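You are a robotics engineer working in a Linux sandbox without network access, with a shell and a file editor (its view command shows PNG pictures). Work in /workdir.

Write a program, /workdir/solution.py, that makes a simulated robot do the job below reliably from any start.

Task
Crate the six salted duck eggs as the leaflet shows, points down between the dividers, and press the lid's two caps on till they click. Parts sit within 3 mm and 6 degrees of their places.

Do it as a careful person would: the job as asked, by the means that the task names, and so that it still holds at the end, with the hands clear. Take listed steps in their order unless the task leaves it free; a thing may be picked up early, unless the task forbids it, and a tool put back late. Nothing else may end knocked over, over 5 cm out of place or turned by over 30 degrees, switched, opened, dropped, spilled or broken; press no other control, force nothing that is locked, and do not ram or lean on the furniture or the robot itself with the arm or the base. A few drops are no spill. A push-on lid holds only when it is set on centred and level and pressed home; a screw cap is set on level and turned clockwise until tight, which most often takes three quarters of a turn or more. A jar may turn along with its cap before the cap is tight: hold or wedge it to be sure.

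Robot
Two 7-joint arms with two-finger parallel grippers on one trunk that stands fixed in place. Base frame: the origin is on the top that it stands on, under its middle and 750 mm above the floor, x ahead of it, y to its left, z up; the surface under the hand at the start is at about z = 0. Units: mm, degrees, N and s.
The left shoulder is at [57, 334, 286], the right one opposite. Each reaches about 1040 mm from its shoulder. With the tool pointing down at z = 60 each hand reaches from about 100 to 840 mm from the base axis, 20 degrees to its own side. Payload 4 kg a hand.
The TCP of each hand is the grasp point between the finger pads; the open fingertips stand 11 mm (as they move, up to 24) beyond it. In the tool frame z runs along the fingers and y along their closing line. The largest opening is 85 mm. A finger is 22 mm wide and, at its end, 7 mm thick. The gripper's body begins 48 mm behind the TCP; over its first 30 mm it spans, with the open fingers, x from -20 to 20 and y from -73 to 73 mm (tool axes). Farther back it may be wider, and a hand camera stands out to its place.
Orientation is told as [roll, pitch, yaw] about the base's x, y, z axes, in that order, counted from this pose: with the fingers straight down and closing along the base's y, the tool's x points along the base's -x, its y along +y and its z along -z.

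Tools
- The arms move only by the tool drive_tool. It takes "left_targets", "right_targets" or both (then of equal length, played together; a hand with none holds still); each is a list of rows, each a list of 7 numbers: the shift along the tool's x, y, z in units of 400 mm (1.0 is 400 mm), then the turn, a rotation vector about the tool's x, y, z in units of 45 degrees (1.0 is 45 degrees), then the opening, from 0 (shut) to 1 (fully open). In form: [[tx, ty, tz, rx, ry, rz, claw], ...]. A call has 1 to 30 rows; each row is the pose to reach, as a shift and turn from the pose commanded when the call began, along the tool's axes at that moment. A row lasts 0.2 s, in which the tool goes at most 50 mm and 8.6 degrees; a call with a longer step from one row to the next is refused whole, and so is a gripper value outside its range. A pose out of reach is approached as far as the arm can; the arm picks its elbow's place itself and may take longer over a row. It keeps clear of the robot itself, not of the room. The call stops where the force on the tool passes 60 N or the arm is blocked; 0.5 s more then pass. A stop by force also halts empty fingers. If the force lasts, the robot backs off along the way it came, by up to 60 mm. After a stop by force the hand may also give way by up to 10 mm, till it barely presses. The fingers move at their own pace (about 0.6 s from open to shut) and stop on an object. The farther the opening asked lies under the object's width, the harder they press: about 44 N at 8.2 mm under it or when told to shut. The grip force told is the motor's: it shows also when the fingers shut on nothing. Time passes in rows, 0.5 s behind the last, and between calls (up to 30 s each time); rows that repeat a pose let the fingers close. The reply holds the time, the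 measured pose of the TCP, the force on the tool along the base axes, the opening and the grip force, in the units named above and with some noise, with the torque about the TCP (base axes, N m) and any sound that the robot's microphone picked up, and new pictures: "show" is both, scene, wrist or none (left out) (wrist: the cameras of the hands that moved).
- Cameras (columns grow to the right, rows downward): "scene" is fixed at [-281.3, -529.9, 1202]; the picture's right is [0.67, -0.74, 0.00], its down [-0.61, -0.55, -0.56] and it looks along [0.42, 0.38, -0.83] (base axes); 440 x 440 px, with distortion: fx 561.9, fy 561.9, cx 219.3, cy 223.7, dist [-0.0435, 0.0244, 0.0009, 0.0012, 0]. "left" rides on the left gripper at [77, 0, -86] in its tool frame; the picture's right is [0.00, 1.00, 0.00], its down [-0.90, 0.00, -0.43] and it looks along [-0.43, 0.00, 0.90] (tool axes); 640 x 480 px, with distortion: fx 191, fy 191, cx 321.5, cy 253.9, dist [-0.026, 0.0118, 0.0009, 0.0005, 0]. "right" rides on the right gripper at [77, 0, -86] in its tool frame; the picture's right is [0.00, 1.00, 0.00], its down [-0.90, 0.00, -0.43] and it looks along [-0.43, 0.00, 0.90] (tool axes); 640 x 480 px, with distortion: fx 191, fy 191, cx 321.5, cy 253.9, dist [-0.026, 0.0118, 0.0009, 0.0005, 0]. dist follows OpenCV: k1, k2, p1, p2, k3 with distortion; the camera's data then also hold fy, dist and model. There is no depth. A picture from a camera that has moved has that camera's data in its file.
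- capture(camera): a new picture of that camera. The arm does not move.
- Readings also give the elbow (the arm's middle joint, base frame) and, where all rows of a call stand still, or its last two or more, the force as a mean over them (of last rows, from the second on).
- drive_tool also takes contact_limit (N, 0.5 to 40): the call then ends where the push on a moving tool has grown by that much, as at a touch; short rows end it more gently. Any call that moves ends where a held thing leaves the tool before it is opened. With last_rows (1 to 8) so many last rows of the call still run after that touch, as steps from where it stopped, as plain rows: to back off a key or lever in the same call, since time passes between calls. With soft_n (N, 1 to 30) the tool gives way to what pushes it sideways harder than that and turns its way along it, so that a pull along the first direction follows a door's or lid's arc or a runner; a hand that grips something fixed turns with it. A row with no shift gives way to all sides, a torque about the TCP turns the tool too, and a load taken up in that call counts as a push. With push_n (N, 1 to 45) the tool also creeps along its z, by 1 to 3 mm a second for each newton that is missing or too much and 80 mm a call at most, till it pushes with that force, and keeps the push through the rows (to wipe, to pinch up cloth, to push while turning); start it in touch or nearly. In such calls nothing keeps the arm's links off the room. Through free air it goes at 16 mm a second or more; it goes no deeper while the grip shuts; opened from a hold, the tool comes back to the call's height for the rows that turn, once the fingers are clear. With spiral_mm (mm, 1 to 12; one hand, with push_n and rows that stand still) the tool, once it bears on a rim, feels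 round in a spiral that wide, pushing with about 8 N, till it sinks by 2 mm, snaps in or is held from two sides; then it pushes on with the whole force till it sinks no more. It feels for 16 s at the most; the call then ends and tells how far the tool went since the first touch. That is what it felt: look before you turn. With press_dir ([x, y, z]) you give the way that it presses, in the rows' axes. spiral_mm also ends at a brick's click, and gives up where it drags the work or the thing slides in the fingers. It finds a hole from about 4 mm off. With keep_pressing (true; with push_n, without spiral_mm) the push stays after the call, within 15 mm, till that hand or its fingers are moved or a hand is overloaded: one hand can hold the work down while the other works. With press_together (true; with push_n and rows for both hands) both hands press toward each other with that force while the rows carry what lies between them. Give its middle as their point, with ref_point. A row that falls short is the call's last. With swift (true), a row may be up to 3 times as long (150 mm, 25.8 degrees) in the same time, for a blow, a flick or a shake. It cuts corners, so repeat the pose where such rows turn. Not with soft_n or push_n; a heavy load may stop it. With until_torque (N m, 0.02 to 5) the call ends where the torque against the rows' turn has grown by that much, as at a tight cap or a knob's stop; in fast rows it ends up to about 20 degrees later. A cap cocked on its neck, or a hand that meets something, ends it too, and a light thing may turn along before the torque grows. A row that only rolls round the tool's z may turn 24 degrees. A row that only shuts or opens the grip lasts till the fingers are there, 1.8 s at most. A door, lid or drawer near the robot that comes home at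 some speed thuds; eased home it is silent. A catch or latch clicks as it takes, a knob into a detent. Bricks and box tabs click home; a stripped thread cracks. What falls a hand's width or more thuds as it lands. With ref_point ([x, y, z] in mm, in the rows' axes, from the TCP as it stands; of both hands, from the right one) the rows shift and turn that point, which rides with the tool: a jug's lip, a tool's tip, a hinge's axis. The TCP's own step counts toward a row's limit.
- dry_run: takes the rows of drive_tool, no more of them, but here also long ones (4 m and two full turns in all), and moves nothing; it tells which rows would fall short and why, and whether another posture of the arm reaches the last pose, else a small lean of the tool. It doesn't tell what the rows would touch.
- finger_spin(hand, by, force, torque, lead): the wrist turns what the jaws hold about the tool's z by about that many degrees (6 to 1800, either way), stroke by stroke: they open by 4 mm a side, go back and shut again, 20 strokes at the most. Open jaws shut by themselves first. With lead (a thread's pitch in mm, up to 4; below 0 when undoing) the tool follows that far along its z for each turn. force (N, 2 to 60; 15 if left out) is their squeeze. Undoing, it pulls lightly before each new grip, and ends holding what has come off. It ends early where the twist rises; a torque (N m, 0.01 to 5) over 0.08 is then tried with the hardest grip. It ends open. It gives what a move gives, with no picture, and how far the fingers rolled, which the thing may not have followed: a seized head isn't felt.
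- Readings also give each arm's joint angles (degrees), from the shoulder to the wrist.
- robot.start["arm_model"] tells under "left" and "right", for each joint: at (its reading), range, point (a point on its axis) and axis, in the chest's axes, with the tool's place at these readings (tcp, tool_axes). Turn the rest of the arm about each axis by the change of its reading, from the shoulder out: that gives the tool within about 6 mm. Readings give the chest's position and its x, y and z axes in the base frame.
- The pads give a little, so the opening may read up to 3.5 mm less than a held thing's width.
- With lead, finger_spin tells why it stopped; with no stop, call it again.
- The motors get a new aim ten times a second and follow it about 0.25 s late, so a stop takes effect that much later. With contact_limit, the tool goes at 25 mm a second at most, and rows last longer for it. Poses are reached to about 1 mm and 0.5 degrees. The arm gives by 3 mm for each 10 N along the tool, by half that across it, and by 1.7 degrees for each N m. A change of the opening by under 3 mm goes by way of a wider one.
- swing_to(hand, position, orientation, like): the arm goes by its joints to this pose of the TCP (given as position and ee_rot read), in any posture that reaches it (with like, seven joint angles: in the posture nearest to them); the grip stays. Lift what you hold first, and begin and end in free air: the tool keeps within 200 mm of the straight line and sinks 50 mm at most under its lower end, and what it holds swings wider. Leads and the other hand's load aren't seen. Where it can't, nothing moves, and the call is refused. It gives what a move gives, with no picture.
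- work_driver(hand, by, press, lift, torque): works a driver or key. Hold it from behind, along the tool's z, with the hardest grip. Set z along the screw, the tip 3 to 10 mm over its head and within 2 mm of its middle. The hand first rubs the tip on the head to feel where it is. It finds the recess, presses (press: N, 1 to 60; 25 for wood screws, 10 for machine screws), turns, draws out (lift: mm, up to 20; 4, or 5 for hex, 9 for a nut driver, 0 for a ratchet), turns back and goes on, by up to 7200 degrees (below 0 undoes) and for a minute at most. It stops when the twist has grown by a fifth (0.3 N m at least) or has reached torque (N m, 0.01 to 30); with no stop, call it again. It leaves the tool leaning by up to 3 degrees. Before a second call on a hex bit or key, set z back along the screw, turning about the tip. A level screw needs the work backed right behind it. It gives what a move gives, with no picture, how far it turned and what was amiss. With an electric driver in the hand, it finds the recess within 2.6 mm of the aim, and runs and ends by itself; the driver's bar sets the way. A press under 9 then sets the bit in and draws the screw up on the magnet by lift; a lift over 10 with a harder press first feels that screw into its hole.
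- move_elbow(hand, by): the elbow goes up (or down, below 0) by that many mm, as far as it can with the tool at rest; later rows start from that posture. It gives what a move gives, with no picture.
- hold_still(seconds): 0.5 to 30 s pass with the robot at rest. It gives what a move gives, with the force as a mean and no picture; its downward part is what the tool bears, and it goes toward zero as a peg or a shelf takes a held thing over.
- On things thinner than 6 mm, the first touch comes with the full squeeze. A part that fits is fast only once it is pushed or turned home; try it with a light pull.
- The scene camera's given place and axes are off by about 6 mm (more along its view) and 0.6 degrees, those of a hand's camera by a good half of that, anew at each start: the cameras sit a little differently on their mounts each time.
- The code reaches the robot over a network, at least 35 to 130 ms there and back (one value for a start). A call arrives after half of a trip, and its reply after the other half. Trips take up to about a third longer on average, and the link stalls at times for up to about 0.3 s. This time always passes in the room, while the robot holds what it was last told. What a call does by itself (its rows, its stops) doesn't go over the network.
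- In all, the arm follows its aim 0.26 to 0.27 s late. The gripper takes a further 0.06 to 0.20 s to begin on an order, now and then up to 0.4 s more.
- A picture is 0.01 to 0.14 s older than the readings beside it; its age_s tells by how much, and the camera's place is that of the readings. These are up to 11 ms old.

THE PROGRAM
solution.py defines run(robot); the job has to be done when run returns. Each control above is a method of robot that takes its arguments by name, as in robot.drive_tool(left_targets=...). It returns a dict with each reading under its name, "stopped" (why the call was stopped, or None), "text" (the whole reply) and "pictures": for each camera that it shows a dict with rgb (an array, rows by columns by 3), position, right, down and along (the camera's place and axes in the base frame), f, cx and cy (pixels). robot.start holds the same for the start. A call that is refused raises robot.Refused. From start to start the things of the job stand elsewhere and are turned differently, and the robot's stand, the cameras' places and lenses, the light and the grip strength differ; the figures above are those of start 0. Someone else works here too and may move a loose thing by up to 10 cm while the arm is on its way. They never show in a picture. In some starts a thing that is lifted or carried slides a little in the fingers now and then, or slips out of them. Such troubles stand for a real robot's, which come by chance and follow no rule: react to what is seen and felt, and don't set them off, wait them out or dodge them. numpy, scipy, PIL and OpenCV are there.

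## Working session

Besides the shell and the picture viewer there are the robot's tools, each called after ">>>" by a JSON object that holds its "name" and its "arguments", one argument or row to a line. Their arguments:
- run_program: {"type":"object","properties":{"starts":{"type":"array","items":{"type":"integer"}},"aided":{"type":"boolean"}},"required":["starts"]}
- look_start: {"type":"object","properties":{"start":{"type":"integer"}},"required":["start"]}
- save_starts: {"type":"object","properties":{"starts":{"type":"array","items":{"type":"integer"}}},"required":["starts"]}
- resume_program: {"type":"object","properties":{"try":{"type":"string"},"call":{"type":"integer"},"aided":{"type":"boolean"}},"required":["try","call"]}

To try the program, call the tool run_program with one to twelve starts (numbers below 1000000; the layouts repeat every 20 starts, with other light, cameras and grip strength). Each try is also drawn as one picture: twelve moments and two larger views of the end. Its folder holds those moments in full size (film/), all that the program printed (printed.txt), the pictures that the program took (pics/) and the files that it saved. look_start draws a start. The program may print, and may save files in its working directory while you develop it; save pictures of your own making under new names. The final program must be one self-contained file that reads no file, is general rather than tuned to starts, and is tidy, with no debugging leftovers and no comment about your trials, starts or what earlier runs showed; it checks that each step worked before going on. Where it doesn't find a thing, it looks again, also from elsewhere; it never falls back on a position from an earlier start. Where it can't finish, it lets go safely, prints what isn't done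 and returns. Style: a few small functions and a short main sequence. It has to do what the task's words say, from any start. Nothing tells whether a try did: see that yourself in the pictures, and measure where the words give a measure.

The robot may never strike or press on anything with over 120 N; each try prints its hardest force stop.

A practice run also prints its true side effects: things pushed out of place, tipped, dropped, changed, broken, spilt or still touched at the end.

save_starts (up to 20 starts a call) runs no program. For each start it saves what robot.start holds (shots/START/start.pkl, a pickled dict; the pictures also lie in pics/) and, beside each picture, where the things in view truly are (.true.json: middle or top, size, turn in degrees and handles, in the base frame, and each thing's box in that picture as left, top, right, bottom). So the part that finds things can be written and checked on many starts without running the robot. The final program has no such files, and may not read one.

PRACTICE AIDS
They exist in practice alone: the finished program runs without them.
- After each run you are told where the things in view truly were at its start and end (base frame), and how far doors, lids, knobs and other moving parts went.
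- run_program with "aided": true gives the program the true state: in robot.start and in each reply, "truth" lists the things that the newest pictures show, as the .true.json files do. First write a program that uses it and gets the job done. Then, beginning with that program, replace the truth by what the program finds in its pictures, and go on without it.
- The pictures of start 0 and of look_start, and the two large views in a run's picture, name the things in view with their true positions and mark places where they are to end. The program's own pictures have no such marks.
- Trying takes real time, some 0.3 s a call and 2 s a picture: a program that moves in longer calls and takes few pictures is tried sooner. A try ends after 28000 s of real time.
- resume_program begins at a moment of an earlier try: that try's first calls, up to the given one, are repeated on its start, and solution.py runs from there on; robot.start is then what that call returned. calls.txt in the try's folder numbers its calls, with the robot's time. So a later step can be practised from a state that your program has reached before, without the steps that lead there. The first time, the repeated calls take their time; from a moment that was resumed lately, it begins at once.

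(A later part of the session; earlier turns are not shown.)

>>> {"name": "run_program", "arguments": {
  "starts": [1,3,5,7,11,14],
  "aided": true
}}

```text
start 1: the program ran to its end; ended at 572 s after 333 calls; force stops 0; side effects: none; picture: runs/017_start1/film.png
truly, at the start (base frame, mm): egg crate middle [296.0, 2.0, 51.0], turned -76.0 degrees; salted duck egg middle [277.0, 339.0, 40.0], turned -93.0 degrees; salted duck egg middle [273.0, 239.0, 40.0], turned -93.0 degrees; salted duck egg middle [362.0, 335.0, 40.0], turned -93.0 degrees; salted duck egg middle [357.0, 235.0, 40.0], turned -93.0 degrees; salted duck egg middle [447.0, 331.0, 40.0], turned -93.0 degrees; salted duck egg middle [442.0, 231.0, 40.0], turned -93.0 degrees; long divider middle [287.0, -266.0, 29.0], turned -90.0 degrees; short divider middle [232.0, -239.0, 29.0], turned 0.0 degrees; short divider middle [231.0, -371.0, 29.0], turned 0.0 degrees; slatted lid middle [431.0, -307.0, 43.0], turned -90.0 degrees; post cap middle [281.0, -391.0, 18.0], turned -90.0 degrees; post cap middle [325.0, -416.0, 18.0], turned -90.0 degrees; egg crate leaflet middle [650.0, 22.0, 133.0], turned -90.0 degrees; egg board middle [375.0, 285.0, 15.0], turned -93.0 degrees; crate parts board middle [361.0, -306.0, 15.0], turned -90.0 degrees
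truly, at the end (base frame, mm): egg crate middle [292.0, 5.0, 51.0], turned -76.0 degrees; salted duck egg middle [321.0, 12.0, 43.0], turned 13.0 degrees; salted duck egg middle [264.0, -3.0, 44.0], turned 26.0 degrees; salted duck egg middle [249.0, 53.0, 44.0], turned 142.0 degrees; salted duck egg middle [307.0, 68.0, 43.0], turned -106.0 degrees; salted duck egg middle [278.0, -59.0, 44.0], turned -125.0 degrees; salted duck egg middle [335.0, -44.0, 43.0], turned 165.0 degrees; long divider middle [292.0, 5.0, 30.0], turned 104.0 degrees; short divider middle [300.0, -23.0, 30.0], turned 104.0 degrees; short divider middle [285.0, 33.0, 30.0], turned -76.0 degrees; slatted lid middle [293.0, 5.0, 76.0], turned -76.0 degrees; post cap middle [316.0, -90.0, 98.0], turned -166.0 degrees; post cap middle [268.0, 100.0, 98.0], turned -17.0 degrees; crate parts board middle [361.0, -306.0, 15.0], turned -90.0 degrees; egg board middle [375.0, 284.0, 15.0], turned -93.0 degrees; egg crate leaflet middle [650.0, 22.0, 133.0], turned -90.0 degrees
The crate is packed and both caps have clicked.

start 3: the program ran to its end; ended at 720 s after 386 calls; force stops 0; side effects: none; picture: runs/017_start3/film.png
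truly, at the start (base frame, mm): egg crate middle [349.0, 114.0, 51.0], turned -125.0 degrees; salted duck egg middle [275.0, 437.0, 40.0], turned -92.0 degrees; salted duck egg middle [270.0, 338.0, 40.0], turned -92.0 degrees; salted duck egg middle [360.0, 434.0, 40.0], turned -92.0 degrees; salted duck egg middle [355.0, 334.0, 40.0], turned -92.0 degrees; salted duck egg middle [444.0, 430.0, 40.0], turned -92.0 degrees; salted duck egg middle [440.0, 330.0, 40.0], turned -92.0 degrees; long divider middle [288.0, -173.0, 29.0], turned -96.0 degrees; short divider middle [236.0, -142.0, 29.0], turned -6.0 degrees; short divider middle [223.0, -273.0, 29.0], turned -6.0 degrees; slatted lid middle [430.0, -216.0, 43.0], turned -91.0 degrees; post cap middle [270.0, -297.0, 18.0], turned -96.0 degrees; post cap middle [313.0, -327.0, 18.0], turned -96.0 degrees; egg board middle [372.0, 383.0, 15.0], turned -92.0 degrees; egg crate leaflet middle [646.0, 109.0, 133.0], turned -90.0 degrees; crate parts board middle [358.0, -221.0, 15.0], turned -96.0 degrees
truly, at the end (base frame, mm): egg crate middle [349.0, 116.0, 51.0], turned -125.0 degrees; salted duck egg middle [373.0, 99.0, 44.0], turned -84.0 degrees; salted duck egg middle [325.0, 133.0, 43.0], turned -35.0 degrees; salted duck egg middle [358.0, 181.0, 44.0], turned -85.0 degrees; salted duck egg middle [340.0, 52.0, 43.0], turned -95.0 degrees; salted duck egg middle [291.0, 85.0, 44.0], turned -174.0 degrees; long divider middle [349.0, 116.0, 30.0], turned -125.0 degrees; short divider middle [332.0, 93.0, 30.0], turned -125.0 degrees; short divider middle [366.0, 139.0, 30.0], turned -125.0 degrees; slatted lid middle [348.0, 117.0, 76.0], turned -125.0 degrees; post cap middle [271.0, -297.0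, 18.0], turned -102.0 degrees; post cap middle [312.0, -327.0, 18.0], turned -96.0 degrees; egg board middle [372.0, 383.0, 15.0], turned -93.0 degrees; crate parts board middle [358.0, -221.0, 15.0], turned -96.0 degrees; egg crate leaflet middle [646.0, 109.0, 133.0], turned -90.0 degrees; folded yellow t-shirt middle [242.0, -630.0, 31.0], turned -89.0 degrees
Trying again: the cap is not where it was expected
Trying again: the cap is not where it was expected
Trying again: the cap is not where it was expected
Trying again: the cap is not where it was expected
Trying again: the cap is not where it was expected
Stopped: the cap is not where it was expected. Not done: cap, cap

start 5: the program ran to its end; ended at 720 s after 375 calls; force stops 0; side effects: none; picture: runs/017_start5/film.png
truly, at the start (base frame, mm): egg crate middle [291.0, 125.0, 51.0], turned -73.0 degrees; salted duck egg middle [230.0, 465.0, 40.0], turned -90.0 degrees; salted duck egg middle [230.0, 365.0, 40.0], turned -90.0 degrees; salted duck egg middle [315.0, 465.0, 40.0], turned -90.0 degrees; salted duck egg middle [315.0, 365.0, 40.0], turned -90.0 degrees; salted duck egg middle [400.0, 465.0, 40.0], turned -90.0 degrees; salted duck egg middle [400.0, 365.0, 40.0], turned -90.0 degrees; long divider middle [243.0, -123.0, 29.0], turned -89.0 degrees; short divider middle [188.0, -97.0, 29.0], turned 1.0 degrees; short divider middle [190.0, -229.0, 29.0], turned 1.0 degrees; slatted lid middle [389.0, -160.0, 43.0], turned -89.0 degrees; post cap middle [240.0, -248.0, 18.0], turned -89.0 degrees; post cap middle [299.0, -278.0, 18.0], turned -156.0 degrees; crate parts board middle [319.0, -161.0, 15.0], turned -89.0 degrees; egg crate leaflet middle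 [595.0, 159.0, 133.0], turned -90.0 degrees; egg board middle [330.0, 415.0, 15.0], turned -90.0 degrees
truly, at the end (base frame, mm): egg crate middle [286.0, 129.0, 51.0], turned -72.0 degrees; salted duck egg middle [296.0, 193.0, 44.0], turned 4.0 degrees; salted duck egg middle [314.0, 138.0, 43.0], turned 48.0 degrees; salted duck egg middle [276.0, 65.0, 44.0], turned -151.0 degrees; salted duck egg middle [332.0, 83.0, 43.0], turned 19.0 degrees; salted duck egg middle [258.0, 120.0, 43.0], turned -132.0 degrees; salted duck egg middle [240.0, 175.0, 44.0], turned -26.0 degrees; long divider middle [286.0, 130.0, 30.0], turned -72.0 degrees; short divider middle [296.0, 102.0, 30.0], turned 108.0 degrees; short divider middle [277.0, 157.0, 30.0], turned 108.0 degrees; slatted lid middle [286.0, 130.0, 76.0], turned -72.0 degrees; post cap middle [238.0, -246.0, 18.0], turned -91.0 degrees; post cap middle [299.0, -278.0, 18.0], turned -156.0 degrees; egg board middle [329.0, 417.0, 15.0], turned -90.0 degrees; crate parts board middle [319.0, -161.0, 15.0], turned -89.0 degrees; egg crate leaflet middle [595.0, 159.0, 133.0], turned -90.0 degrees
Trying again: the cap did not go home
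Trying again: the cap did not go home
Trying again: the cap did not go home
Trying again: the cap did not go home
Trying again: the cap did not go home
Stopped: the cap did not go home. Not done: cap, cap

start 7: the program ran to its end; ended at 669 s after 401 calls; force stops 0; side effects: none; picture: runs/017_start7/film.png
truly, at the start (base frame, mm): egg crate middle [291.0, 10.0, 51.0], turned -73.0 degrees; salted duck egg middle [268.0, 314.0, 40.0], turned -88.0 degrees; salted duck egg middle [273.0, 214.0, 40.0], turned -88.0 degrees; salted duck egg middle [353.0, 317.0, 40.0], turned -88.0 degrees; salted duck egg middle [357.0, 217.0, 40.0], turned -88.0 degrees; salted duck egg middle [438.0, 321.0, 40.0], turned -88.0 degrees; salted duck egg middle [442.0, 221.0, 40.0], turned -88.0 degrees; long divider middle [305.0, -255.0, 29.0], turned -90.0 degrees; short divider middle [250.0, -229.0, 29.0], turned 0.0 degrees; short divider middle [250.0, -361.0, 29.0], turned 0.0 degrees; slatted lid middle [450.0, -295.0, 43.0], turned -90.0 degrees; post cap middle [300.0, -380.0, 18.0], turned -90.0 degrees; post cap middle [345.0, -405.0, 18.0], turned -90.0 degrees; egg crate leaflet middle [650.0, 21.0, 133.0], turned -90.0 degrees; egg board middle [370.0, 268.0, 15.0], turned -88.0 degrees; crate parts board middle [380.0, -295.0, 15.0], turned -90.0 degrees
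truly, at the end (base frame, mm): egg crate middle [289.0, 12.0, 51.0], turned -74.0 degrees; salted duck egg middle [317.0, 20.0, 43.0], turned 15.0 degrees; salted duck egg middle [260.0, 4.0, 43.0], turned 46.0 degrees; salted duck egg middle [244.0, 60.0, 44.0], turned 157.0 degrees; salted duck egg middle [301.0, 76.0, 43.0], turned -104.0 degrees; salted duck egg middle [333.0, -35.0, 44.0], turned 154.0 degrees; salted duck egg middle [276.0, -52.0, 43.0], turned -105.0 degrees; long divider middle [289.0, 12.0, 30.0], turned 106.0 degrees; short divider middle [281.0, 40.0, 30.0], turned 106.0 degrees; short divider middle [297.0, -16.0, 30.0], turned -74.0 degrees; slatted lid middle [289.0, 12.0, 76.0], turned -74.0 degrees; post cap middle [262.0, 106.0, 98.0], turned -132.0 degrees; post cap middle [315.0, -82.0, 98.0], turned -29.0 degrees; crate parts board middle [379.0, -295.0, 15.0], turned -90.0 degrees; egg board middle [371.0, 267.0, 15.0], turned -88.0 degrees; egg crate leaflet middle [650.0, 21.0, 133.0], turned -90.0 degrees
Trying again: the short divider is not in the fingers
Trying again: the egg is not in the fingers
Trying again: the cap did not go home
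The crate is packed and both caps have clicked.

start 11: the program ran to its end; ended at 654 s after 359 calls; force stops 0; side effects: none; picture: runs/017_start11/film.png
truly, at the start (base frame, mm): egg crate middle [236.0, 51.0, 51.0], turned -90.0 degrees; salted duck egg middle [219.0, 378.0, 40.0], turned -88.0 degrees; salted duck egg middle [223.0, 278.0, 40.0], turned -88.0 degrees; salted duck egg middle [304.0, 381.0, 40.0], turned -88.0 degrees; salted duck egg middle [308.0, 281.0, 40.0], turned -88.0 degrees; salted duck egg middle [389.0, 384.0, 40.0], turned -88.0 degrees; salted duck egg middle [393.0, 284.0, 40.0], turned -88.0 degrees; long divider middle [239.0, -196.0, 29.0], turned -88.0 degrees; short divider middle [183.0, -172.0, 29.0], turned 2.0 degrees; short divider middle [188.0, -304.0, 29.0], turned 2.0 degrees; slatted lid middle [386.0, -230.0, 43.0], turned -88.0 degrees; post cap middle [239.0, -321.0, 18.0], turned -88.0 degrees; post cap middle [293.0, -315.0, 18.0], turned 129.0 degrees; crate parts board middle [316.0, -233.0, 15.0], turned -88.0 degrees; egg board middle [321.0, 332.0, 15.0], turned -88.0 degrees; egg crate leaflet middle [598.0, 72.0, 133.0], turned -90.0 degrees
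truly, at the end (base frame, mm): egg crate middle [237.0, 62.0, 51.0], turned -90.0 degrees; salted duck egg middle [207.0, 3.0, 44.0], turned 13.0 degrees; salted duck egg middle [266.0, 4.0, 44.0], turned -70.0 degrees; salted duck egg middle [266.0, 61.0, 44.0], turned -6.0 degrees; salted duck egg middle [208.0, 62.0, 43.0], turned 0.0 degrees; salted duck egg middle [208.0, 120.0, 43.0], turned -60.0 degrees; salted duck egg middle [267.0, 119.0, 43.0], turned -120.0 degrees; long divider middle [238.0, 61.0, 30.0], turned 90.0 degrees; short divider middle [237.0, 32.0, 30.0], turned 90.0 degrees; short divider middle [238.0, 91.0, 30.0], turned 90.0 degrees; slatted lid middle [237.0, 62.0, 76.0], turned -90.0 degrees; post cap middle [238.0, 160.0, 98.0], turned -147.0 degrees; post cap middle [237.0, -36.0, 98.0], turned 48.0 degrees; egg board middle [319.0, 334.0, 15.0], turned -88.0 degrees; crate parts board middle [315.0, -233.0, 15.0], turned -88.0 degrees; egg crate leaflet middle [598.0, 72.0, 133.0], turned -90.0 degrees
Trying again: the left hand was stopped on its way
Trying again: the cap is not where it was expected
The crate is packed and both caps have clicked.

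start 14: the program ran to its end; ended at 159 s after 57 calls; force stops 0; side effects: none; picture: runs/017_start14/film.png
truly, at the start (base frame, mm): egg crate middle [261.0, -53.0, 51.0], turned -112.0 degrees; salted duck egg middle [225.0, 300.0, 40.0], turned -92.0 degrees; salted duck egg middle [221.0, 200.0, 40.0], turned -92.0 degrees; salted duck egg middle [310.0, 297.0, 40.0], turned -92.0 degrees; salted duck egg middle [306.0, 197.0, 40.0], turned -92.0 degrees; salted duck egg middle [395.0, 294.0, 40.0], turned -92.0 degrees; salted duck egg middle [391.0, 194.0, 40.0], turned -92.0 degrees; long divider middle [250.0, -320.0, 29.0], turned -92.0 degrees; short divider middle [195.0, -292.0, 29.0], turned -2.0 degrees; short divider middle [192.0, -424.0, 29.0], turned -2.0 degrees; slatted lid middle [393.0, -364.0, 43.0], turned -92.0 degrees; post cap middle [241.0, -444.0, 18.0], turned -92.0 degrees; post cap middle [299.0, -475.0, 18.0], turned -93.0 degrees; egg crate leaflet middle [596.0, -41.0, 133.0], turned -90.0 degrees; egg board middle [323.0, 246.0, 15.0], turned -92.0 degrees; crate parts board middle [324.0, -362.0, 15.0], turned -92.0 degrees
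truly, at the end (base frame, mm): egg crate middle [262.0, -51.0, 51.0], turned -113.0 degrees; salted duck egg middle [225.0, 300.0, 40.0], turned -92.0 degrees; salted duck egg middle [221.0, 200.0, 40.0], turned -92.0 degrees; salted duck egg middle [310.0, 297.0, 40.0], turned -92.0 degrees; salted duck egg middle [306.0, 197.0, 40.0], turned -92.0 degrees; salted duck egg middle [391.0, 194.0, 40.0], turned -92.0 degrees; long divider middle [249.0, -320.0, 29.0], turned -92.0 degrees; short divider middle [195.0, -292.0, 29.0], turned -2.0 degrees; short divider middle [191.0, -424.0, 29.0], turned -2.0 degrees; slatted lid middle [393.0, -364.0, 43.0], turned -92.0 degrees; post cap middle [241.0, -444.0, 18.0], turned -92.0 degrees; post cap middle [299.0, -475.0, 18.0], turned -93.0 degrees; crate parts board middle [323.0, -362.0, 15.0], turned -92.0 degrees; egg crate leaflet middle [604.0, -37.0, 133.0], turned -90.0 degrees; egg board middle [323.0, 246.0, 15.0], turned -92.0 degrees
Trying again: the long divider did not go home
Trying again: the right hand was stopped on its way
Trying again: the right hand was stopped on its way
Trying again: the right hand was stopped on its way
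Trying again: the right hand was stopped on its way
Stopped: the right hand was stopped on its way. Not done: long divider, short divider, short divider, egg, egg, egg, egg, egg, egg, lid, cap, cap
Not clear: the left hand was stopped on its way
```

```bash
cd /workdir && dev/S 17
```

```text
017_start1 | j1 87 j4 138 j7 154 sw3 | j1 139 j4 140 j7 165 sw2 | tilts 8.6/8 2.7/2 1.9/0 1.4/1 2.0/2 3.0/2 0.8/1 | low 0.4 1.8 1.0 4.0 0.6 4.1 -0.5 0.7 3.1 3.9 0.4 1.3 1.2
017_start11 | j1 175 j4 143 j7 163 sw2 | j1 102 j4 141 j7 176 sw2 | tilts 3.4/3 1.7/1 0.8/1 7.0/7 3.0/2 1.4/2 3.7/3 2.2/1 | low 0.5 0.5 0.0 6.0 5.5 5.2 5.0 1.1 2.1 2.2 0.2 0.3 -0.3 -0.9
   217 drive l 398.1  [203.9, 32.6, 174.8] [0.2, 14.9, 125.7]  g 44.5 25.1 j [175, -22, 93, 133, 46, 39, -59] left : row 15 (row 15: joint 1 at its end ; short by 8.0 mm and 2.0 degrees)
   @217 Trying again: the left hand was stopped on its way
   @313 Trying again: the cap is not where it was expected
017_start14 | j1 74 j4 118 j7 86 sw1 | j1 126 j4 138 j7 166 sw2 | tilts  | low 8.9
   @44 Trying again: the long divider did not go home
   45 drive r 122.7  [268.0, -37.1, 180.5] [0.0, 39.6, 67.3]  g 3.9 29.7 j [56, 43, -4, 79, -172, -96, 4] right : row 3 (row 3: the arm would meet the other arm; short by 20.0 mm and 0.0 degrees)
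   @45 Trying again: the right hand was stopped on its way
   46 drive r 123.5  [267.9, -37.3, 180.2] [0.0, 39.7, 67.4]  g 3.9 30.3 j [56, 43, -4, 79, -172, -96, 4] right : row 1 (row 1: the arm would meet the other arm; short by 19.0 mm and 0.0 degrees)
   @46 Trying again: the right hand was stopped on its way
   47 drive r 124.3  [268.0, -37.3, 180.1] [0.0, 39.7, 67.4]  g 3.9 30.3 j [56, 43, -4, 79, -172, -96, 4] right : row 1 (row 1: the arm would meet the other arm; short by 19.0 mm and 0.0 degrees)
   @47 Trying again: the right hand was stopped on its way
   48 drive r 125.2  [268.0, -37.3, 180.2] [0.0, 39.7, 67.4]  g 3.9 29.9 j [56, 43, -4, 79, -172, -96, 4] right : row 1 (row 1: the arm would meet the other arm; short by 20.0 mm and 0.0 degrees)
   @48 Trying again: the right hand was stopped on its way
   49 drive r 126.0  [268.0, -37.3, 180.2] [0.0, 39.7, 67.4]  g 3.9 30.6 j [56, 43, -4, 79, -172, -96, 4] right : row 1 (row 1: the arm would meet the other arm; short by 20.0 mm and 0.0 degrees)
   @49 Stopped: the right hand was stopped on its way. Not done: long divider, short divider, short d
   50 drive l 128.3  [426.0, 106.7, 200.7] [-0.3, 0.3, 113.7]  g 10.3 0.1 j [38, 22, 10, 99, -4, 58, 39] left : row 8 (row 8: the arm would meet the other arm; short by 16.0 mm and 5.0 degrees)
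   @50 Not clear: the left hand was stopped on its way
017_start3 | j1 61 j4 140 j7 160 sw1 | j1 65 j4 139 j7 168 sw2 | tilts 8.6/7 1.3/2 4.1/4 0.2/1 1.0/1 5.1/4 1.2/2 12.3/9 3.0/3 1.9/1 | low 1.0 1.1 1.1 5.2 0.2 5.2 0.0 1.4 4.5 0.1 2.9 -0.2 5.0 0.9
   @335 Trying again: the cap is not where it was expected
   @344 Trying again: the cap is not where it was expected
   @353 Trying again: the cap is not where it was expected
   @362 Trying again: the cap is not where it was expected
   @371 Trying again: the cap is not where it was expected
   @380 Stopped: the cap is not where it was expected. Not done: cap, cap
017_start5 | j1 156 j4 144 j7 175 sw2 | j1 97 j4 140 j7 171 sw3 | tilts 2.6/1 6.6/6 1.2/0 2.3/0 1.3/0 6.0/5 2.4/1 2.0/2 | low 0.7 0.8 0.8 3.6 5.2 -0.1 6.5 0.8 2.6 -0.1 1.3 0.3 8.3 11.2 10.5 12.2 11.5 11.5
   @307 Trying again: the cap did not go home
   @320 Trying again: the cap did not go home
   @332 Trying again: the cap did not go home
   @344 Trying again: the cap did not go home
   @356 Trying again: the cap did not go home
   @368 Stopped: the cap did not go home. Not done: cap, cap
017_start7 | j1 80 j4 138 j7 169 sw1 | j1 130 j4 140 j7 167 sw2 | tilts 1.2/2 4.1/4 5.6/5 2.0/2 2.3/2 5.9/5 6.1/5 2.5/2 1.6/2 2.7/3 | low -0.6 0.8 0.5 4.9 2.9 0.5 0.0 3.0 1.9 1.1 0.7 2.1 4.5 -0.1 8.9 -1.2 0.6
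   @59 Trying again: the short divider is not in the fingers
   141 drive l 273.9  [356.6, 216.2, 103.8] [-0.1, 0.2, 164.9]  g 36.0 0.1 j [26, 20, 6, 127, -4, 32, -1] stopped in row 4 (left hand): the held thing left the tool
   @142 Trying again: the egg is not in the fingers
   @356 Trying again: the cap did not go home
```

```bash
cd /workdir && J='s/zzzz//' W=230 dev/L 017_start14 22 57
```

```text
22 drive r 65.2  [238.8, -76.0, 150.2] [0.3, 0.0, -125.1] F [0.4, 0.4, 0.0] g 85.1 0.1 j [37, 15, -21, 123, 8, 42, -9]
24 drive r 69.0  [279.8, -68.4, 149.6] [0.0, 0.0, -34.9] F [0.6, -0.1, 0.0] g 85.1 0.0 j [17, 23, -42, 118, 21, 46, 72]
    fit 1 [220 130 101] [ 259.1  -49.2   -7.3    0.     0.  -112.1] d [-0.4 -1.2  1.7  0.   0.   0.4] score 0.92
    fit 1 [220 130 101] [ 250.2  -71.2   -7.2    0.     0.  -112. ] d [1.1 0.7 1.8 0.  0.  0.5] score 0.44
    fit 1 [220 130 101] [ 267.9  -27.5   -7.4    0.     0.  -112. ] d [-0.2  0.4  1.6  0.   0.   0.5] score 0.40
    fit 1 [220 130 101] [ 283.6   11.4   -7.7    0.     0.  -111.9] d [ 1.5 -0.9  1.3  0.   0.   0.6] score 0.28
    fit 1 [220 130 101] [ 259.1  -49.2   -7.3    0.     0.  -112.1] d [-0.4 -1.1 -7.3  0.   0.   0.4] score 0.92
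    fit 1 [220 130 101] [ 264.6  -35.7   -7.2    0.     0.  -112.1] d [ 4.1 -1.4 -7.2  0.   0.   0.4] score 0.35
    fit 1 [220 130 101] [ 283.7   11.4   -7.5    0.     0.  -111.9] d [ 4.8 -2.2 -7.5  0.   0.   0.6] score 0.28
    fit 1 [220 130 101] [ 229.1 -123.2   -6.8    0.     0.  -112.2] d [ 6.5 -0.9 -6.8  0.   0.   0.3] score 0.24
    fit 1 [220 130 101] [ 255.8  -54.5    4.7    0.     0.  -112. ] d [-5.5 -1.1 -4.3  0.   0.  -2. ] score 0.35
    fit 1 [220 130 101] [ 258.5  -48.7    5.1    0.     0.  -112. ] d [ 9.6 -0.3 -3.9  0.   0.   0.5] score 0.39
    fit 1 [220 130 101] [ 268.5  -23.1    4.7    0.     0.  -112. ] d [ 1.1 -1.1 -4.3  0.   0.   0.5] score 0.28
    fit 1 [220 130 101] [318.7 156.6   5.5   0.    0.  177.7] d [-3.7 -4.1 -3.5  0.   0.  -2.3] score 0.25
    fit 1 [220 130 101] [ 256.3  -54.5   -7.3    0.     0.  -112.1] d [-1.   1.   1.7  0.   0.   0.4] score 0.92
    fit 1 [220 130 101] [ 265.2  -32.7   -7.2    0.     0.  -112.1] d [0.1 0.3 1.8 0.  0.  0.4] score 0.40
    fit 1 [220 130 101] [ 247.4  -76.3   -7.2    0.     0.  -112.3] d [1.2 0.4 1.8 0.  0.  0.2] score 0.37
    fit 1 [220 130 101] [ 405.7 -112.6   -5.6    0.     0.   -89.8] d [0.1 3.2 3.4 0.  0.  0.2] score 0.21
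    fit 1 [220 130 101] [ 256.3  -54.5   -7.3    0.     0.  -112.1] d [ 2.3 -0.3 -7.3  0.   0.   0.4] score 0.92
    fit 1 [220 130 101] [ 265.2  -32.7   -7.2    0.     0.  -112.1] d [ 0.1  0.3 -7.2  0.   0.   0.4] score 0.41
    fit 1 [220 130 101] [ 247.4  -76.3   -7.1    0.     0.  -112.3] d [ 1.2  0.4 -7.1  0.   0.   0.2] score 0.37
    fit 1 [220 130 101] [394.6 -98.4   6.5   0.    0.  -89.8] d [-4.1  2.1  6.5  0.   0.   0.2] score 0.23
    fit 1 [220 130 101] [ 256.7  -45.3    5.1    0.     0.  -112.4] d [ 8.4 -0.  -3.9  0.   0.   0.1] score 0.37
    fit 1 [220 130 101] [ 254.8  -69.1    5.     0.     0.  -112.1] d [ 7.1  0.  -4.   0.   0.   0.4] score 0.33
    fit 1 [220 130 101] [ 272.3  -26.5    5.2    0.     0.  -112.2] d [ 1.9  5.9 -3.8  0.   0.   0.3] score 0.30
    fit 1 [220 130 101] [387.3 -92.1  12.7   0.    0.  -90. ] d [-2.9  2.3  3.7  0.   0.   0. ] score 0.24
    fit 1 [220 130 101] [ 261.5  -57.2   -7.3    0.     0.  -112.2] d [ 0.1 -1.   1.7  0.   0.   0.3] score 0.93
    fit 1 [220 130 101] [ 270.2  -35.4   -7.1    0.     0.  -112.2] d [-2.1 -0.6  1.9  0.   0.   0.3] score 0.41
    fit 1 [220 130 101] [ 252.5  -79.    -7.3    0.     0.  -112.2] d [1.4 0.6 1.7 0.  0.  0.3] score 0.44
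    fit 1 [220 130 101] [ 288.     8.4   -7.     0.     0.  -112.2] d [ 2.3 -1.2  2.   0.   0.   0.3] score 0.26
    fit 1 [220 130 101] [ 261.5  -57.2   -7.3    0.     0.  -112.2] d [ 1.5  2.3 -7.3  0.   0.   0.3] score 0.93
    fit 1 [220 130 101] [ 270.2  -35.4   -7.1    0.     0.  -112.2] d [-0.7  2.7 -7.1  0.   0.   0.3] score 0.41
    fit 1 [220 130 101] [ 252.5  -79.    -7.2    0.     0.  -112.2] d [-1.9  1.9 -7.2  0.   0.   0.3] score 0.44
    fit 1 [220 130 101] [ 272.   -12.6    5.2    0.     0.  -112.2] d [ 2.2 -5.   5.2  0.   0.   0.3] score 0.28
    fit 1 [220 130 101] [ 261.6  -38.1    5.3    0.     0.  -112.3] d [-4.6 -0.2 -3.7  0.   0.   0.2] score 0.35
    fit 1 [220 130 101] [ 251.6  -63.2    5.     0.     0.  -112.2] d [ 0.   1.8 -4.   0.   0.   0.3] score 0.36
    fit 1 [220 130 101] [ 265.9  -27.4    5.1    0.     0.  -112.2] d [-0.4  0.8 -3.9  0.   0.   0.3] score 0.29
    fit 1 [220 130 101] [ 244.3  -80.4    5.3    0.     0.  -112.1] d [-0.4  1.8 -3.7  0.   0.   0.4] score 0.31
    fit 3 [220 130 101] [ 260.3  -53.2    0.     0.     0.  -112.1] d [0. 0. 0. 0. 0. 0.] score 0.93
    ===== long divider
26 drive r 78.5  [300.2, -289.3, 229.9] [-0.2, -11.8, 180.0] F [0.3, -0.4, -0.3] g 85.1 0.0 j [-5, 6, -13, 116, 0, 68, -8]
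    fit 1 [220 129  73] [ 392.6 -364.4    8.     0.     0.   -91.6] d [-0.6  0.1  0.   0.   0.   0.9] score 0.77
    fit 1 [220 129  73] [ 366.9 -363.7    8.     0.     0.   -91.6] d [ 1.2 -0.5  0.   0.   0.   0.9] score 0.35
    fit 1 [220 129  73] [ 418.8 -361.3    8.     0.     0.   -91.8] d [-1.3  1.2  0.   0.   0.   0.7] score 0.37
    fit 1 [220 129  73] [ 367.4 -346.7    8.     0.     0.   -91.6] d [-0.8 -0.1  0.   0.   0.   0.9] score 0.36
    fit 1 [169   4  35] [ 249.3 -319.7   29.     0.     0.    88.3] d [ 0.3  3.2 -0.   0.   0.  -1.7] score 0.56
28 drive r 84.6  [248.7, -335.0, 160.1] [0.2, 40.2, -91.4] F [0.0, 0.0, 0.9] g 24.3 0.1 j [-41, 19, 8, 135, -32, 61, 164]
29 drive r 87.6 cl6 [249.7, -335.2, 104.9] [0.1, 40.2, -91.5] F [0.7, -0.4, 0.0] g 24.3 0.1 j [-52, 30, -5, 138, -33, 47, 166]
    fit 1 [169   4  35] [ 249.2 -319.7   29.     0.     0.   -91.6] d [-0.1 -0.2  0.   0.   0.   0.1] score 0.63
31 drive r 90.8 cl4 [248.2, -335.3, 54.4] [0.2, 40.2, -91.4] F [0.0, -0.3, 0.1] g 24.3 0.1 j [-67, 44, -25, 138, -22, 30, 155]
    fit 1 [169   4  35] [ 249.3 -319.7   29.     0.     0.   -91.5] d [ 0.   0.2 -0.   0.   0.   0.1] score 0.72
33 drive r 92.4  [248.4, -335.2, 54.5] [-0.3, 39.9, -91.8] F [0.1, -0.1, -0.2] g 3.9 30.5 j [-66, 44, -24, 138, -22, 30, 154]
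      TRUE long divider (249.0, -320.0, 29.0) 0 -92.0 
      TRUE short divider (191.0, -424.0, 29.0) 0 -2.0 
      TRUE crate parts board (323.0, -362.0, 15.0) 0 -92.0 
34 drive r 93.8  [248.4, -335.8, 93.9] [-0.4, 39.9, -91.8] F [-0.8, -0.1, -0.2] g 3.9 30.5 j [-67, 35, -26, 137, -22, 39, 151]
      TRUE long divider (249.0, -320.0, 69.0) 0 -92.0 
35 drive l 98.7  [455.3, 21.2, 218.7] [-0.2, -0.2, 69.9] F [0.4, -0.9, 0.3] g 10.3 0.0 j [37, 30, -1, 82, 0, 67, 71]
36 drive r 107.2  [262.3, -80.1, 173.5] [-0.1, 42.4, 96.7] F [-0.1, 0.8, -0.3] g 3.9 30.0 j [89, 41, 33, 95, -175, -82, 37]
      TRUE long divider (264.0, -96.0, 149.0) 2 97.0 
      TRUE egg crate leaflet (604.0, -37.0, 133.0) 0 -90.0 MOVED@36
37 drive r 108.7  [266.4, -38.7, 175.1] [0.0, 42.2, 67.8] F [-0.3, 0.5, -0.1] g 3.9 29.8 j [60, 45, 2, 78, -175, -97, 8]
      TRUE long divider (260.0, -54.0, 150.0) 2 68.0 
38 drive r 112.3 cl6 [267.3, -38.0, 103.4] [-0.1, 42.3, 67.8] F [-0.3, -0.7, -1.4] g 3.9 29.9 j [49, 53, -18, 80, -164, -91, -4]
      TRUE long divider (261.0, -53.0, 79.0) 2 68.0 
39 drive l 113.3  [455.5, -40.3, 179.0] [-0.1, -0.2, 70.1] F [-0.4, 0.4, 1.0] g 10.3 0.1 j [43, 37, 0, 77, 0, 65, 66]
    fit 2 [220 130 101] [ 261.1  -52.2    0.     0.     0.  -112.3] d [-1.3  0.4  0.   0.   0.  -0.2] score 0.70
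    fit 2 [169   4  35] [260.8 -54.1  79.7  -0.1   2.6  67.9] d [-0.8  0.   1.1 -0.   0.2  0. ] score 0.56
    held [  3.1   0.  -29.2  -0.  -39.7   0. ]
42 drive r 114.5  [268.0, -37.2, 98.1] [0.0, 42.2, 67.8] F [-0.9, -0.2, -0.1] g 3.9 30.0 j [49, 54, -18, 80, -164, -90, -4]
      TRUE long divider (262.0, -52.0, 73.0) 2 68.0 
43 drive r 119.2 cl8 [268.4, -36.4, 63.5] [0.1, 39.0, 67.9] F [-1.7, 1.2, 1.3] g 3.9 30.5 j [48, 55, -18, 83, -163, -83, -5] row 19 (right hand): TOUCH
      TRUE egg crate (262.0, -50.0, 50.0) 0 -112.0 
      TRUE long divider (263.0, -50.0, 38.0) 1 68.0 
    lowered 8.9
44 drive r 120.8  [267.7, -37.3, 104.2] [0.0, 39.6, 67.4] F [0.8, 0.5, 0.1] g 3.9 30.1 j [48, 52, -19, 82, -164, -88, -5]
      TRUE egg crate (262.0, -51.0, 51.0) 0 -113.0 
      TRUE long divider (262.0, -51.0, 79.0) 0 67.0 
    PRINT Trying again: the long divider did not go home
45 drive r 122.7  [268.0, -37.1, 180.5] [0.0, 39.6, 67.3] F [0.8, 0.7, -0.8] g 3.9 29.7 j [56, 43, -4, 79, -172, -96, 4] right hand out of reach, approached as far as the arm can: row 3 (row 3: the arm would meet the other arm; sh
      TRUE long divider (262.0, -51.0, 155.0) 0 67.0 
    PRINT Trying again: the right hand was stopped on its way
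46 drive r 123.5  [267.9, -37.3, 180.2] [0.0, 39.7, 67.4] F [-0.6, -0.6, -0.2] g 3.9 30.3 j [56, 43, -4, 79, -172, -96, 4] right hand out of reach, approached as far as the arm can: row 1 (row 1: the arm would meet the other arm; 
    PRINT Trying again: the right hand was stopped on its way
47 drive r 124.3  [268.0, -37.3, 180.1] [0.0, 39.7, 67.4] F [0.2, -0.1, -0.4] g 3.9 30.3 j [56, 43, -4, 79, -172, -96, 4] right hand out of reach, approached as far as the arm can: row 1 (row 1: the arm would meet the other arm; s
    PRINT Trying again: the right hand was stopped on its way
48 drive r 125.2  [268.0, -37.3, 180.2] [0.0, 39.7, 67.4] F [-0.4, 0.4, 0.1] g 3.9 29.9 j [56, 43, -4, 79, -172, -96, 4] right hand out of reach, approached as far as the arm can: row 1 (row 1: the arm would meet the other arm; sh
    PRINT Trying again: the right hand was stopped on its way
49 drive r 126.0  [268.0, -37.3, 180.2] [0.0, 39.7, 67.4] F [-0.1, -1.0, -0.1] g 3.9 30.6 j [56, 43, -4, 79, -172, -96, 4] right hand out of reach, approached as far as the arm can: row 1 (row 1: the arm would meet the other arm; 
    PRINT Stopped: the right hand was stopped on its way. Not done: long divider, short divider, short divider, egg, egg, egg, egg, egg, egg, lid, cap, cap
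50 drive l 128.3  [426.0, 106.7, 200.7] [-0.3, 0.3, 113.7] F [0.6, 0.2, 0.8] g 10.3 0.1 j [38, 22, 10, 99, -4, 58, 39] left hand out of reach, approached as far as the arm can: row 8 (row 8: the arm would meet the other arm; short
      TRUE long divider (262.0, -51.0, 154.0) 0 67.0 
    PRINT Not clear: the left hand was stopped on its way
51 drive r 135.9  [311.0, -309.8, 188.6] [0.1, 39.4, -105.8] F [0.0, 0.3, 1.0] g 3.9 30.2 j [-96, 46, -87, 133, 11, 40, 77]
      TRUE long divider (315.0, -295.0, 163.0) 1 -106.0 
52 drive r 137.0  [250.9, -334.9, 189.7] [-0.2, 39.5, -91.4] F [-0.6, 0.2, 0.0] g 3.9 29.9 j [-101, 52, -90, 131, 15, 56, 87]
      TRUE long divider (251.0, -320.0, 164.0) 0 -91.0 
53 drive r 142.0 cl6 [247.9, -335.0, 83.9] [0.0, 39.7, -91.4] F [0.5, -1.1, -0.5] g 3.9 30.1 j [-92, 60, -69, 137, 32, 39, 86]
      TRUE long divider (248.0, -320.0, 59.0) 0 -91.0 
54 drive r 146.0 cl3 [248.4, -335.1, 54.9] [0.1, 39.7, -91.4] F [1.2, -0.1, 0.2] g 3.9 30.3 j [-89, 63, -62, 138, 37, 35, 86] row 17 (right hand): TOUCH
55 drive r 147.4  [248.4, -335.1, 54.8] [0.1, 39.7, -91.4] F [0.0, 1.0, 0.2] g 14.1 0.0 j [-89, 63, -62, 138, 37, 35, 86]
56 drive r 152.5  [379.5, -330.0, 198.8] [0.0, -0.3, 179.9] F [0.7, 0.4, -0.4] g 14.1 0.1 j [-126, -24, -104, 116, -27, 60, 35]
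57 swing r 158.9  [380.1, -329.7, 199.7] [-0.1, -0.1, 179.9] F [0.7, -0.3, -0.8] g 14.1 0.1 j [-1, 9, -1, 117, 0, 52, 0]
```

```bash
cd /workdir && W=200 X='score 0.[0-3]' dev/L 017_start3 322 346
```

```text
    fit 1 [23 23 18] [ 311.8 -326.4   18.     0.     0.   135. ] d [-0.5 -2.   0.   0.   0.   0. ] score 0.91
    fit 1 [23 23 18] [ 269.6 -297.1   18.     0.     0.    45. ] d [ 1.7 -1.2  0.   0.   0.   0. ] score 0.92
323 drive r 576.3  [272.2, -299.7, 158.7] [-0.1, 15.1, -44.9] F [0.5, -0.3, 0.3] g 43.5 0.0
324 drive r 580.0 cl6 [272.6, -300.2, 85.7] [-0.1, 15.2, -45.1] F [-0.2, 0.8, -0.2] g 43.5 0.0
    fit 1 [23 23 18] [ 269.3 -297.2   18.     0.     0.   -45. ] d [-0.2 -0.2  0.   0.   0.   0. ] score 0.86
326 drive r 583.2 cl4 [272.1, -300.0, 35.2] [-0.1, 15.2, -45.1] F [-0.9, 0.6, 0.3] g 43.5 0.1
    fit 1 [23 23 18] [ 269.8 -297.    18.     0.     0.   -45. ] d [ 0.2  0.4  0.   0.   0.  -0. ] score 0.64
328 drive r 585.3  [272.2, -300.0, 35.3] [-0.1, 15.1, -45.1] F [-0.4, 0.5, -0.7] g 22.8 22.0
      TRUE post cap (270.0, -298.0, 18.0) 0 0 
329 drive r 586.9  [272.2, -300.1, 75.1] [0.0, 15.1, -45.1] F [0.5, 0.9, -0.3] g 22.8 21.7
      TRUE post cap (270.0, -298.0, 58.0) 0 0 
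330 drive l 588.8  [353.8, 437.3, 254.8] [16.9, 6.2, 176.0] F [0.5, 0.3, 0.0] g 10.1 0.1
331 drive r 592.8  [402.7, 194.1, 173.1] [0.3, 14.7, -125.1] F [-0.3, -0.3, -0.4] g 22.8 21.6
      TRUE post cap (405.0, 197.0, 156.0) 1 0 
332 drive r 594.9 cl6 [403.1, 192.9, 141.9] [0.2, 15.0, -125.1] F [-0.5, 0.0, -0.1] g 22.8 21.3
      TRUE post cap (405.0, 195.0, 125.0) 0 0 
333 drive l 595.9  [354.2, 375.9, 215.0] [16.9, 5.9, 175.9] F [0.1, -0.5, 1.0] g 10.1 0.1
      TRUE post cap (405.0, 196.0, 125.0) 0 0 
    fit 2 [220 130 111] [ 348.5  116.5    0.     0.     0.  -125. ] d [ 0.  -0.3  0.   0.   0.   0.3] score 0.56
    fit 2 [23 23 18] [ 405.1  195.6  124.6    0.2   -2.2 -125.2] d [ 0.5 -0.   0.   0.  -2.1 -0. ] score 0.45
    PRINT Trying again: the cap is not where it was expected
336 drive r 600.3  [379.0, -331.4, 199.5] [-0.2, 0.1, 179.9] F [0.0, 0.1, 0.2] g 22.8 21.9
      TRUE post cap (378.0, -331.0, 182.0) 15 0 
337 drive l 603.3  [298.6, 40.0, 230.3] [0.0, -12.0, 179.9] F [-0.9, -0.1, -1.0] g 10.1 0.1
      TRUE post cap (378.0, -330.0, 182.0) 15 0 
    fit 1 [220 130 111] [ 347.4  116.3    0.     0.     0.  -125.1] d [ 1.   0.6  0.   0.   0.  -0.1] score 0.71
    fit 1 [220 130 111] [ 361.7  136.6    0.     0.     0.  -125.1] d [ 4.7 -0.7  0.   0.   0.  -0.1] score 0.48
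339 drive l 607.8  [351.9, 437.8, 254.7] [17.3, 6.1, 175.8] F [0.0, 1.1, 0.1] g 10.1 0.1
340 drive r 612.2  [401.4, 192.1, 175.2] [0.2, 14.9, -125.1] F [0.1, -0.4, 0.2] g 22.8 21.4
      TRUE post cap (403.0, 195.0, 158.0) 0 0 
341 drive r 615.0 cl6 [401.8, 195.1, 143.0] [0.2, 15.0, -125.1] F [0.0, 0.2, -0.8] g 22.8 21.8
      TRUE post cap (404.0, 198.0, 126.0) 0 0 
342 drive l 616.0  [351.7, 376.2, 214.2] [17.1, 6.0, 175.9] F [-0.8, -0.4, 0.1] g 10.1 0.1
      TRUE post cap (404.0, 197.0, 126.0) 0 0 
    fit 2 [220 130 111] [ 348.4  116.2    0.     0.     0.  -125. ] d [-0.5  0.9  0.   0.   0.   0.1] score 0.60
    fit 2 [23 23 18] [ 403.5  197.4  124.9    0.2   -1.3 -125.2] d [ 1.  -0.  -0.8  0.  -1.2  0. ] score 0.47
    PRINT Trying again: the cap is not where it was expected
345 drive r 620.4  [379.6, -330.1, 199.1] [-0.1, 0.0, -180.0] F [-0.9, 0.4, -0.7] g 22.8 21.5
346 drive l 623.6  [300.3, 38.5, 229.7] [-0.1, -11.9, 179.9] F [0.6, -0.2, 0.5] g 10.1 0.1
```

```bash
cd /workdir && sed -n '/^290 /,/^321 /p' runs/017_start5/log.txt | grep -v -E 'capture|score 0.[0-3]' | sed -E 's/ j \[[^]]*\]//' | cut -c1-190
```

```text
290 drive r 527.2  [299.0, -291.8, 228.6] [-0.3, -11.8, 179.7] F [-0.9, 0.0, -0.6] g 19.0 0.0
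    fit 1 [23 23 18] [ 299.3 -277.3   18.     0.     0.   101.3] d [-0.2 -1.8  0.   0.   0.  -0. ] score 0.74
    fit 1 [23 23 18] [ 241.3 -247.4   18.     0.     0.    26.6] d [ 1.2 -0.5  0.   0.   0.   0. ] score 0.89
292 drive r 532.5  [245.0, -249.0, 159.6] [-0.2, 19.7, -33.4] F [0.3, 0.2, 0.2] g 43.3 0.2
293 drive r 536.2 {'contact_limit': 6} [245.4, -249.8, 85.3] [-0.2, 19.7, -33.6] F [0.8, 1.3, -0.3] g 43.3 0.0
    fit 1 [23 23 18] [ 240.7 -248.    18.     0.     0.   -33.4] d [-0.2 -0.8  0.   0.   0.  -0. ] score 0.93
295 drive r 539.4 {'contact_limit': 4} [245.3, -250.9, 34.9] [0.1, 20.1, -33.5] F [-0.6, -0.1, -0.2] g 43.3 0.0
    fit 1 [23 23 18] [ 240.8 -248.    18.     0.     0.   -33.4] d [ 0.1  0.   0.   0.   0.  -0. ] score 0.76
297 drive r 541.5  [245.3, -251.0, 35.1] [0.1, 20.1, -33.5] F [-0.2, 0.0, -0.1] g 22.2 43.9
      INHAND post cap [  0.2  -0.5 -18.1] 0
298 drive r 543.1  [246.0, -250.2, 75.4] [0.1, 20.1, -33.5] F [-1.1, 0.8, -1.0] g 22.2 44.1
      TRUE post cap (241.0, -247.0, 58.0) 0 0 
      INHAND post cap [  0.4  -0.1 -18.4] 0
299 drive l 545.3  [202.2, 458.9, 255.8] [16.8, 6.3, 176.0] F [0.3, -0.7, 0.3] g 10.3 0.1
300 drive r 549.1  [252.0, 217.4, 173.5] [0.1, 20.0, -116.8] F [-0.1, -0.7, 0.5] g 22.2 44.7
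      TRUE post cap (255.0, 223.0, 156.0) 0 0 
      INHAND post cap [  0.    0.1 -18.6] 0
301 drive r 551.2 {'contact_limit': 6} [254.0, 216.9, 142.2] [0.3, 20.0, -116.7] F [-0.2, 0.5, -0.3] g 22.2 44.5
      TRUE post cap (257.0, 222.0, 125.0) 0 0 
      INHAND post cap [  0.3   0.3 -18.2] 0
302 drive l 552.2  [203.6, 400.8, 215.1] [17.1, 6.1, 175.8] F [-0.3, -1.1, -0.2] g 10.3 0.1
    fit 2 [220 130 111] [285.6 129.8   0.    0.    0.  -72. ] d [-1.  -0.3  0.   0.   0.  -0.1] score 0.58
    fit 2 [23 23 18] [ 256.5  221.7  123.9    0.3   -0.6 -116.8] d [-0.   0.  -1.2 -0.  -0.5  0. ] score 0.59
    held [  1.2   0.  -19.    0.  -20.6  -0. ]
305 drive r 553.6  [253.5, 217.8, 137.3] [0.1, 20.7, -116.8] F [-0.1, 0.0, -0.2] g 22.2 43.6
      TRUE post cap (256.0, 223.0, 120.0) 1 0 
      INHAND post cap [  0.7  -0.1 -18.2] 1
306 drive r 556.1 {'contact_limit': 8} [252.9, 217.0, 124.5] [0.0, 20.6, -116.8] F [-0.7, -1.1, -0.3] g 22.2 44.3 stopped in row 8 (right hand): TOUCH
      TRUE post cap (256.0, 223.0, 107.0) 0 0 
      INHAND post cap [ -0.2   0.1 -18.8] 0
    lowered 8.3
307 drive r 557.1  [252.2, 217.9, 143.5] [0.0, 20.8, -116.8] F [-0.8, 0.3, -0.8] g 22.2 44.3
      TRUE post cap (255.0, 223.0, 126.0) 1 0 
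      INHAND post cap [  0.8   0.2 -18.4] 1
    PRINT Trying again: the cap did not go home
308 drive r 562.4  [381.7, -329.0, 201.0] [0.1, -0.2, -180.0] F [-0.2, -0.1, 0.0] g 22.2 43.6
      TRUE post cap (381.0, -329.0, 183.0) 20 0 
      INHAND post cap [  0.6  -0.  -18. ] 20
309 swing r 566.4  [381.0, -329.5, 199.8] [0.1, -0.1, -179.9] F [-0.3, -0.7, -0.8] g 22.2 44.1
      TRUE post cap (381.0, -330.0, 182.0) 20 0 
      INHAND post cap [ -0.    0.5 -17.8] 20
310 drive l 569.6  [298.1, 37.8, 228.4] [-0.2, -12.0, 179.9] F [0.0, 0.2, -0.2] g 10.3 0.0
      TRUE post cap (380.0, -330.0, 182.0) 20 0 
    fit 1 [220 130 111] [285.9 130.    0.    0.    0.  -72. ] d [0.3 0.8 0.  0.  0.  0.5] score 0.71
    fit 1 [220 130 111] [279.2 150.4   0.    0.    0.  -71.9] d [-0.6 -0.7  0.   0.   0.   0.6] score 0.49
312 drive l 574.4  [205.4, 462.2, 253.7] [17.1, 5.9, 176.0] F [0.4, 0.2, 0.4] g 10.3 0.1
      TRUE post cap (380.0, -330.0, 181.0) 20 0 
313 drive r 579.6  [253.7, 219.0, 174.9] [0.0, 20.8, -117.0] F [-0.6, 0.5, 0.7] g 22.2 43.7
      TRUE post cap (256.0, 224.0, 158.0) 1 0 
      INHAND post cap [  0.9  -0.2 -17.8] 1
314 drive r 581.6 {'contact_limit': 6} [252.4, 217.6, 143.2] [0.1, 20.7, -117.0] F [-0.8, 0.6, -0.2] g 22.2 44.0
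      INHAND post cap [  0.5  -0.2 -18.2] 1
315 drive l 583.4  [202.8, 402.8, 215.4] [17.1, 5.9, 176.0] F [0.1, -0.4, 0.2] g 10.3 0.2
      TRUE post cap (255.0, 223.0, 127.0) 1 0 
    fit 2 [220 130 111] [285.8 129.9   0.    0.    0.  -72. ] d [ 0.  -0.1  0.   0.   0.   0. ] score 0.70
    fit 2 [23 23 18] [ 254.1  220.8  123.3    0.1  -11.7 -117.1] d [  2.    0.   -1.7  -0.  -11.8  -0. ] score 0.73
    held [  3.6   0.  -19.9   0.  -32.4  -0. ]
318 drive r 585.1  [251.7, 216.8, 139.7] [0.0, 32.4, -117.1] F [-0.4, 0.4, 0.2] g 22.2 44.1
      TRUE post cap (256.0, 225.0, 124.0) 12 0 
      INHAND post cap [  0.6   0.1 -18.2] 12
319 drive r 587.5 {'contact_limit': 8} [252.1, 216.1, 127.9] [0.0, 32.4, -117.1] F [-0.7, -0.3, 0.6] g 22.2 44.0 stopped in row 8 (right hand): TOUCH
      TRUE post cap (256.0, 225.0, 112.0) 12 0 
      INHAND post cap [  0.3  -0.6 -18.6] 12
    lowered 11.2
320 drive r 588.5  [252.9, 216.4, 142.7] [0.0, 32.4, -117.1] F [-1.2, 0.2, -0.5] g 22.2 44.1
      TRUE post cap (257.0, 225.0, 127.0) 12 0 
      INHAND post cap [  0.4  -0.3 -18.4] 12
    PRINT Trying again: the cap did not go home
321 drive r 593.8  [378.0, -330.3, 199.9] [0.1, -0.2, 179.9] F [0.4, -0.2, -0.8] g 22.2 44.4
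```

```bash
cd /workdir && cat dev/core.py
```

```text
import glob,pickle,json,time
for f in sorted(glob.glob('/workdir/src/*.py')): exec(compile(open(f).read(),f,'exec'))
def load(f): return pickle.load(open(sorted(glob.glob(f))[0],'rb'))
def pkview(f,mount=np.eye(4)):
    p=load(f); H=np.eye(4);H[:3,:3]=p['R']@np.diag([-1,1,-1]);H[:3,3]=p['tcp']
    return View(p,mount,[(gripper_shape(p['gap']),H)])
def draw(view,things,Z=1.4,mask=False):
    im=cv2.resize(np.ascontiguousarray(view.picture['rgb'][:,:,::-1]),None,fx=Z,fy=Z,interpolation=cv2.INTER_CUBIC)
    for s,T in things:
        o=s.outline(carry(inv(T),view.camera[:3,3])); P=carry(T,o[:,:3]); ok=view.shows(P,things)
        for q in view.project(P[ok]): cv2.circle(im,tuple(np.round((q+.5)*Z-.5).astype(int).tolist()),1,(0,255,0),-1)
    if mask:
        g=np.mgrid[-2:2:.02,-1.5:1.5:.02].reshape(2,-1).T; P=carry(view.camera,np.c_[g,np.ones(len(g))]*400)
        for q in view.project(P[~view.shows(P)]): cv2.circle(im,tuple(np.round((q+.5)*Z-.5).astype(int).tolist()),0,(255,0,255),-1)
    return im
def sheet(ims,cols,out='/workdir/pics/a.png'):
    ims=list(ims)
    while len(ims)%cols: ims.append(ims[0]*0)
    cv2.imwrite(out,np.vstack([np.hstack(ims[i:i+cols]) for i in range(0,len(ims),cols)]))
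np.set_printoptions(precision=2,suppress=True,linewidth=170)
def view(run,n):
    d=load(f'/workdir/runs/{run if isinstance(run,str) else "%03d_*"%run}/v{n:03d}_*.pkl'); p=dict(d['picture']); p['rgb']=cv2.imdecode(p['rgb'],1)
    v=View(p,d['mount'],[(gripper_shape(g),H) for g,H in d['hands']]); v.truth=d['truth']; v.hand=d['hands'][0][1]; return v
K=dict(crate=CRATE,lid=LID,egg=EGG,cap=CAP,long=LONG,short=SHORT,shut=SHUT_CRATE)
CRATE_S, LID_S, EGG_S, CAP_S = crate_shape(), lid_shape(), egg_shape(), cap_shape()
LONG_S, SHORT_S = divider_shape(84.6, (-29, 29), 1), divider_shape(55.6, (0,), -1)
def crop(view,things,centre,half=(110,80),Z=4):
    im=draw(view,things,Z=Z); c=view.project(np.array(centre,float))
    x0=int(np.clip(c[0]-half[0],0,640-2*half[0])); y0=int(np.clip(c[1]-half[1],0,480-2*half[1]))
    return im[int(y0*Z):int(y0*Z)+int(2*half[1]*Z),int(x0*Z):int(x0*Z)+int(2*half[0]*Z)]
def rectify(v,T,xr,zr,y,S=8,grid=None):
    X,Zz=np.meshgrid(np.arange(xr[0],xr[1],1/S),np.arange(zr[1],zr[0],-1/S))
    im=sample(np.float32(v.picture['rgb']),v.project(carry(T,np.dstack([X,0*X+y,Zz]))))
    im=np.ascontiguousarray(np.uint8(np.clip(im*1.6,0,255))[:,:,::-1])
    for x,z in grid or []: cv2.drawMarker(im,(int((x-xr[0])*S),int((zr[1]-z)*S)),(0,255,0),0,30,1)
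    return im
def tposes(truth,name):
    out=[]
    for t in truth:
        if t["name"]==name:
            x,y,z=t["centre"]
            if name in ("egg crate","slatted lid"): z=t["foot_top_z"][0]
            out.append(pose(x,y,z,yaw=t["yaw"]+(90 if name=="short divider" else 0)))
    return out
```

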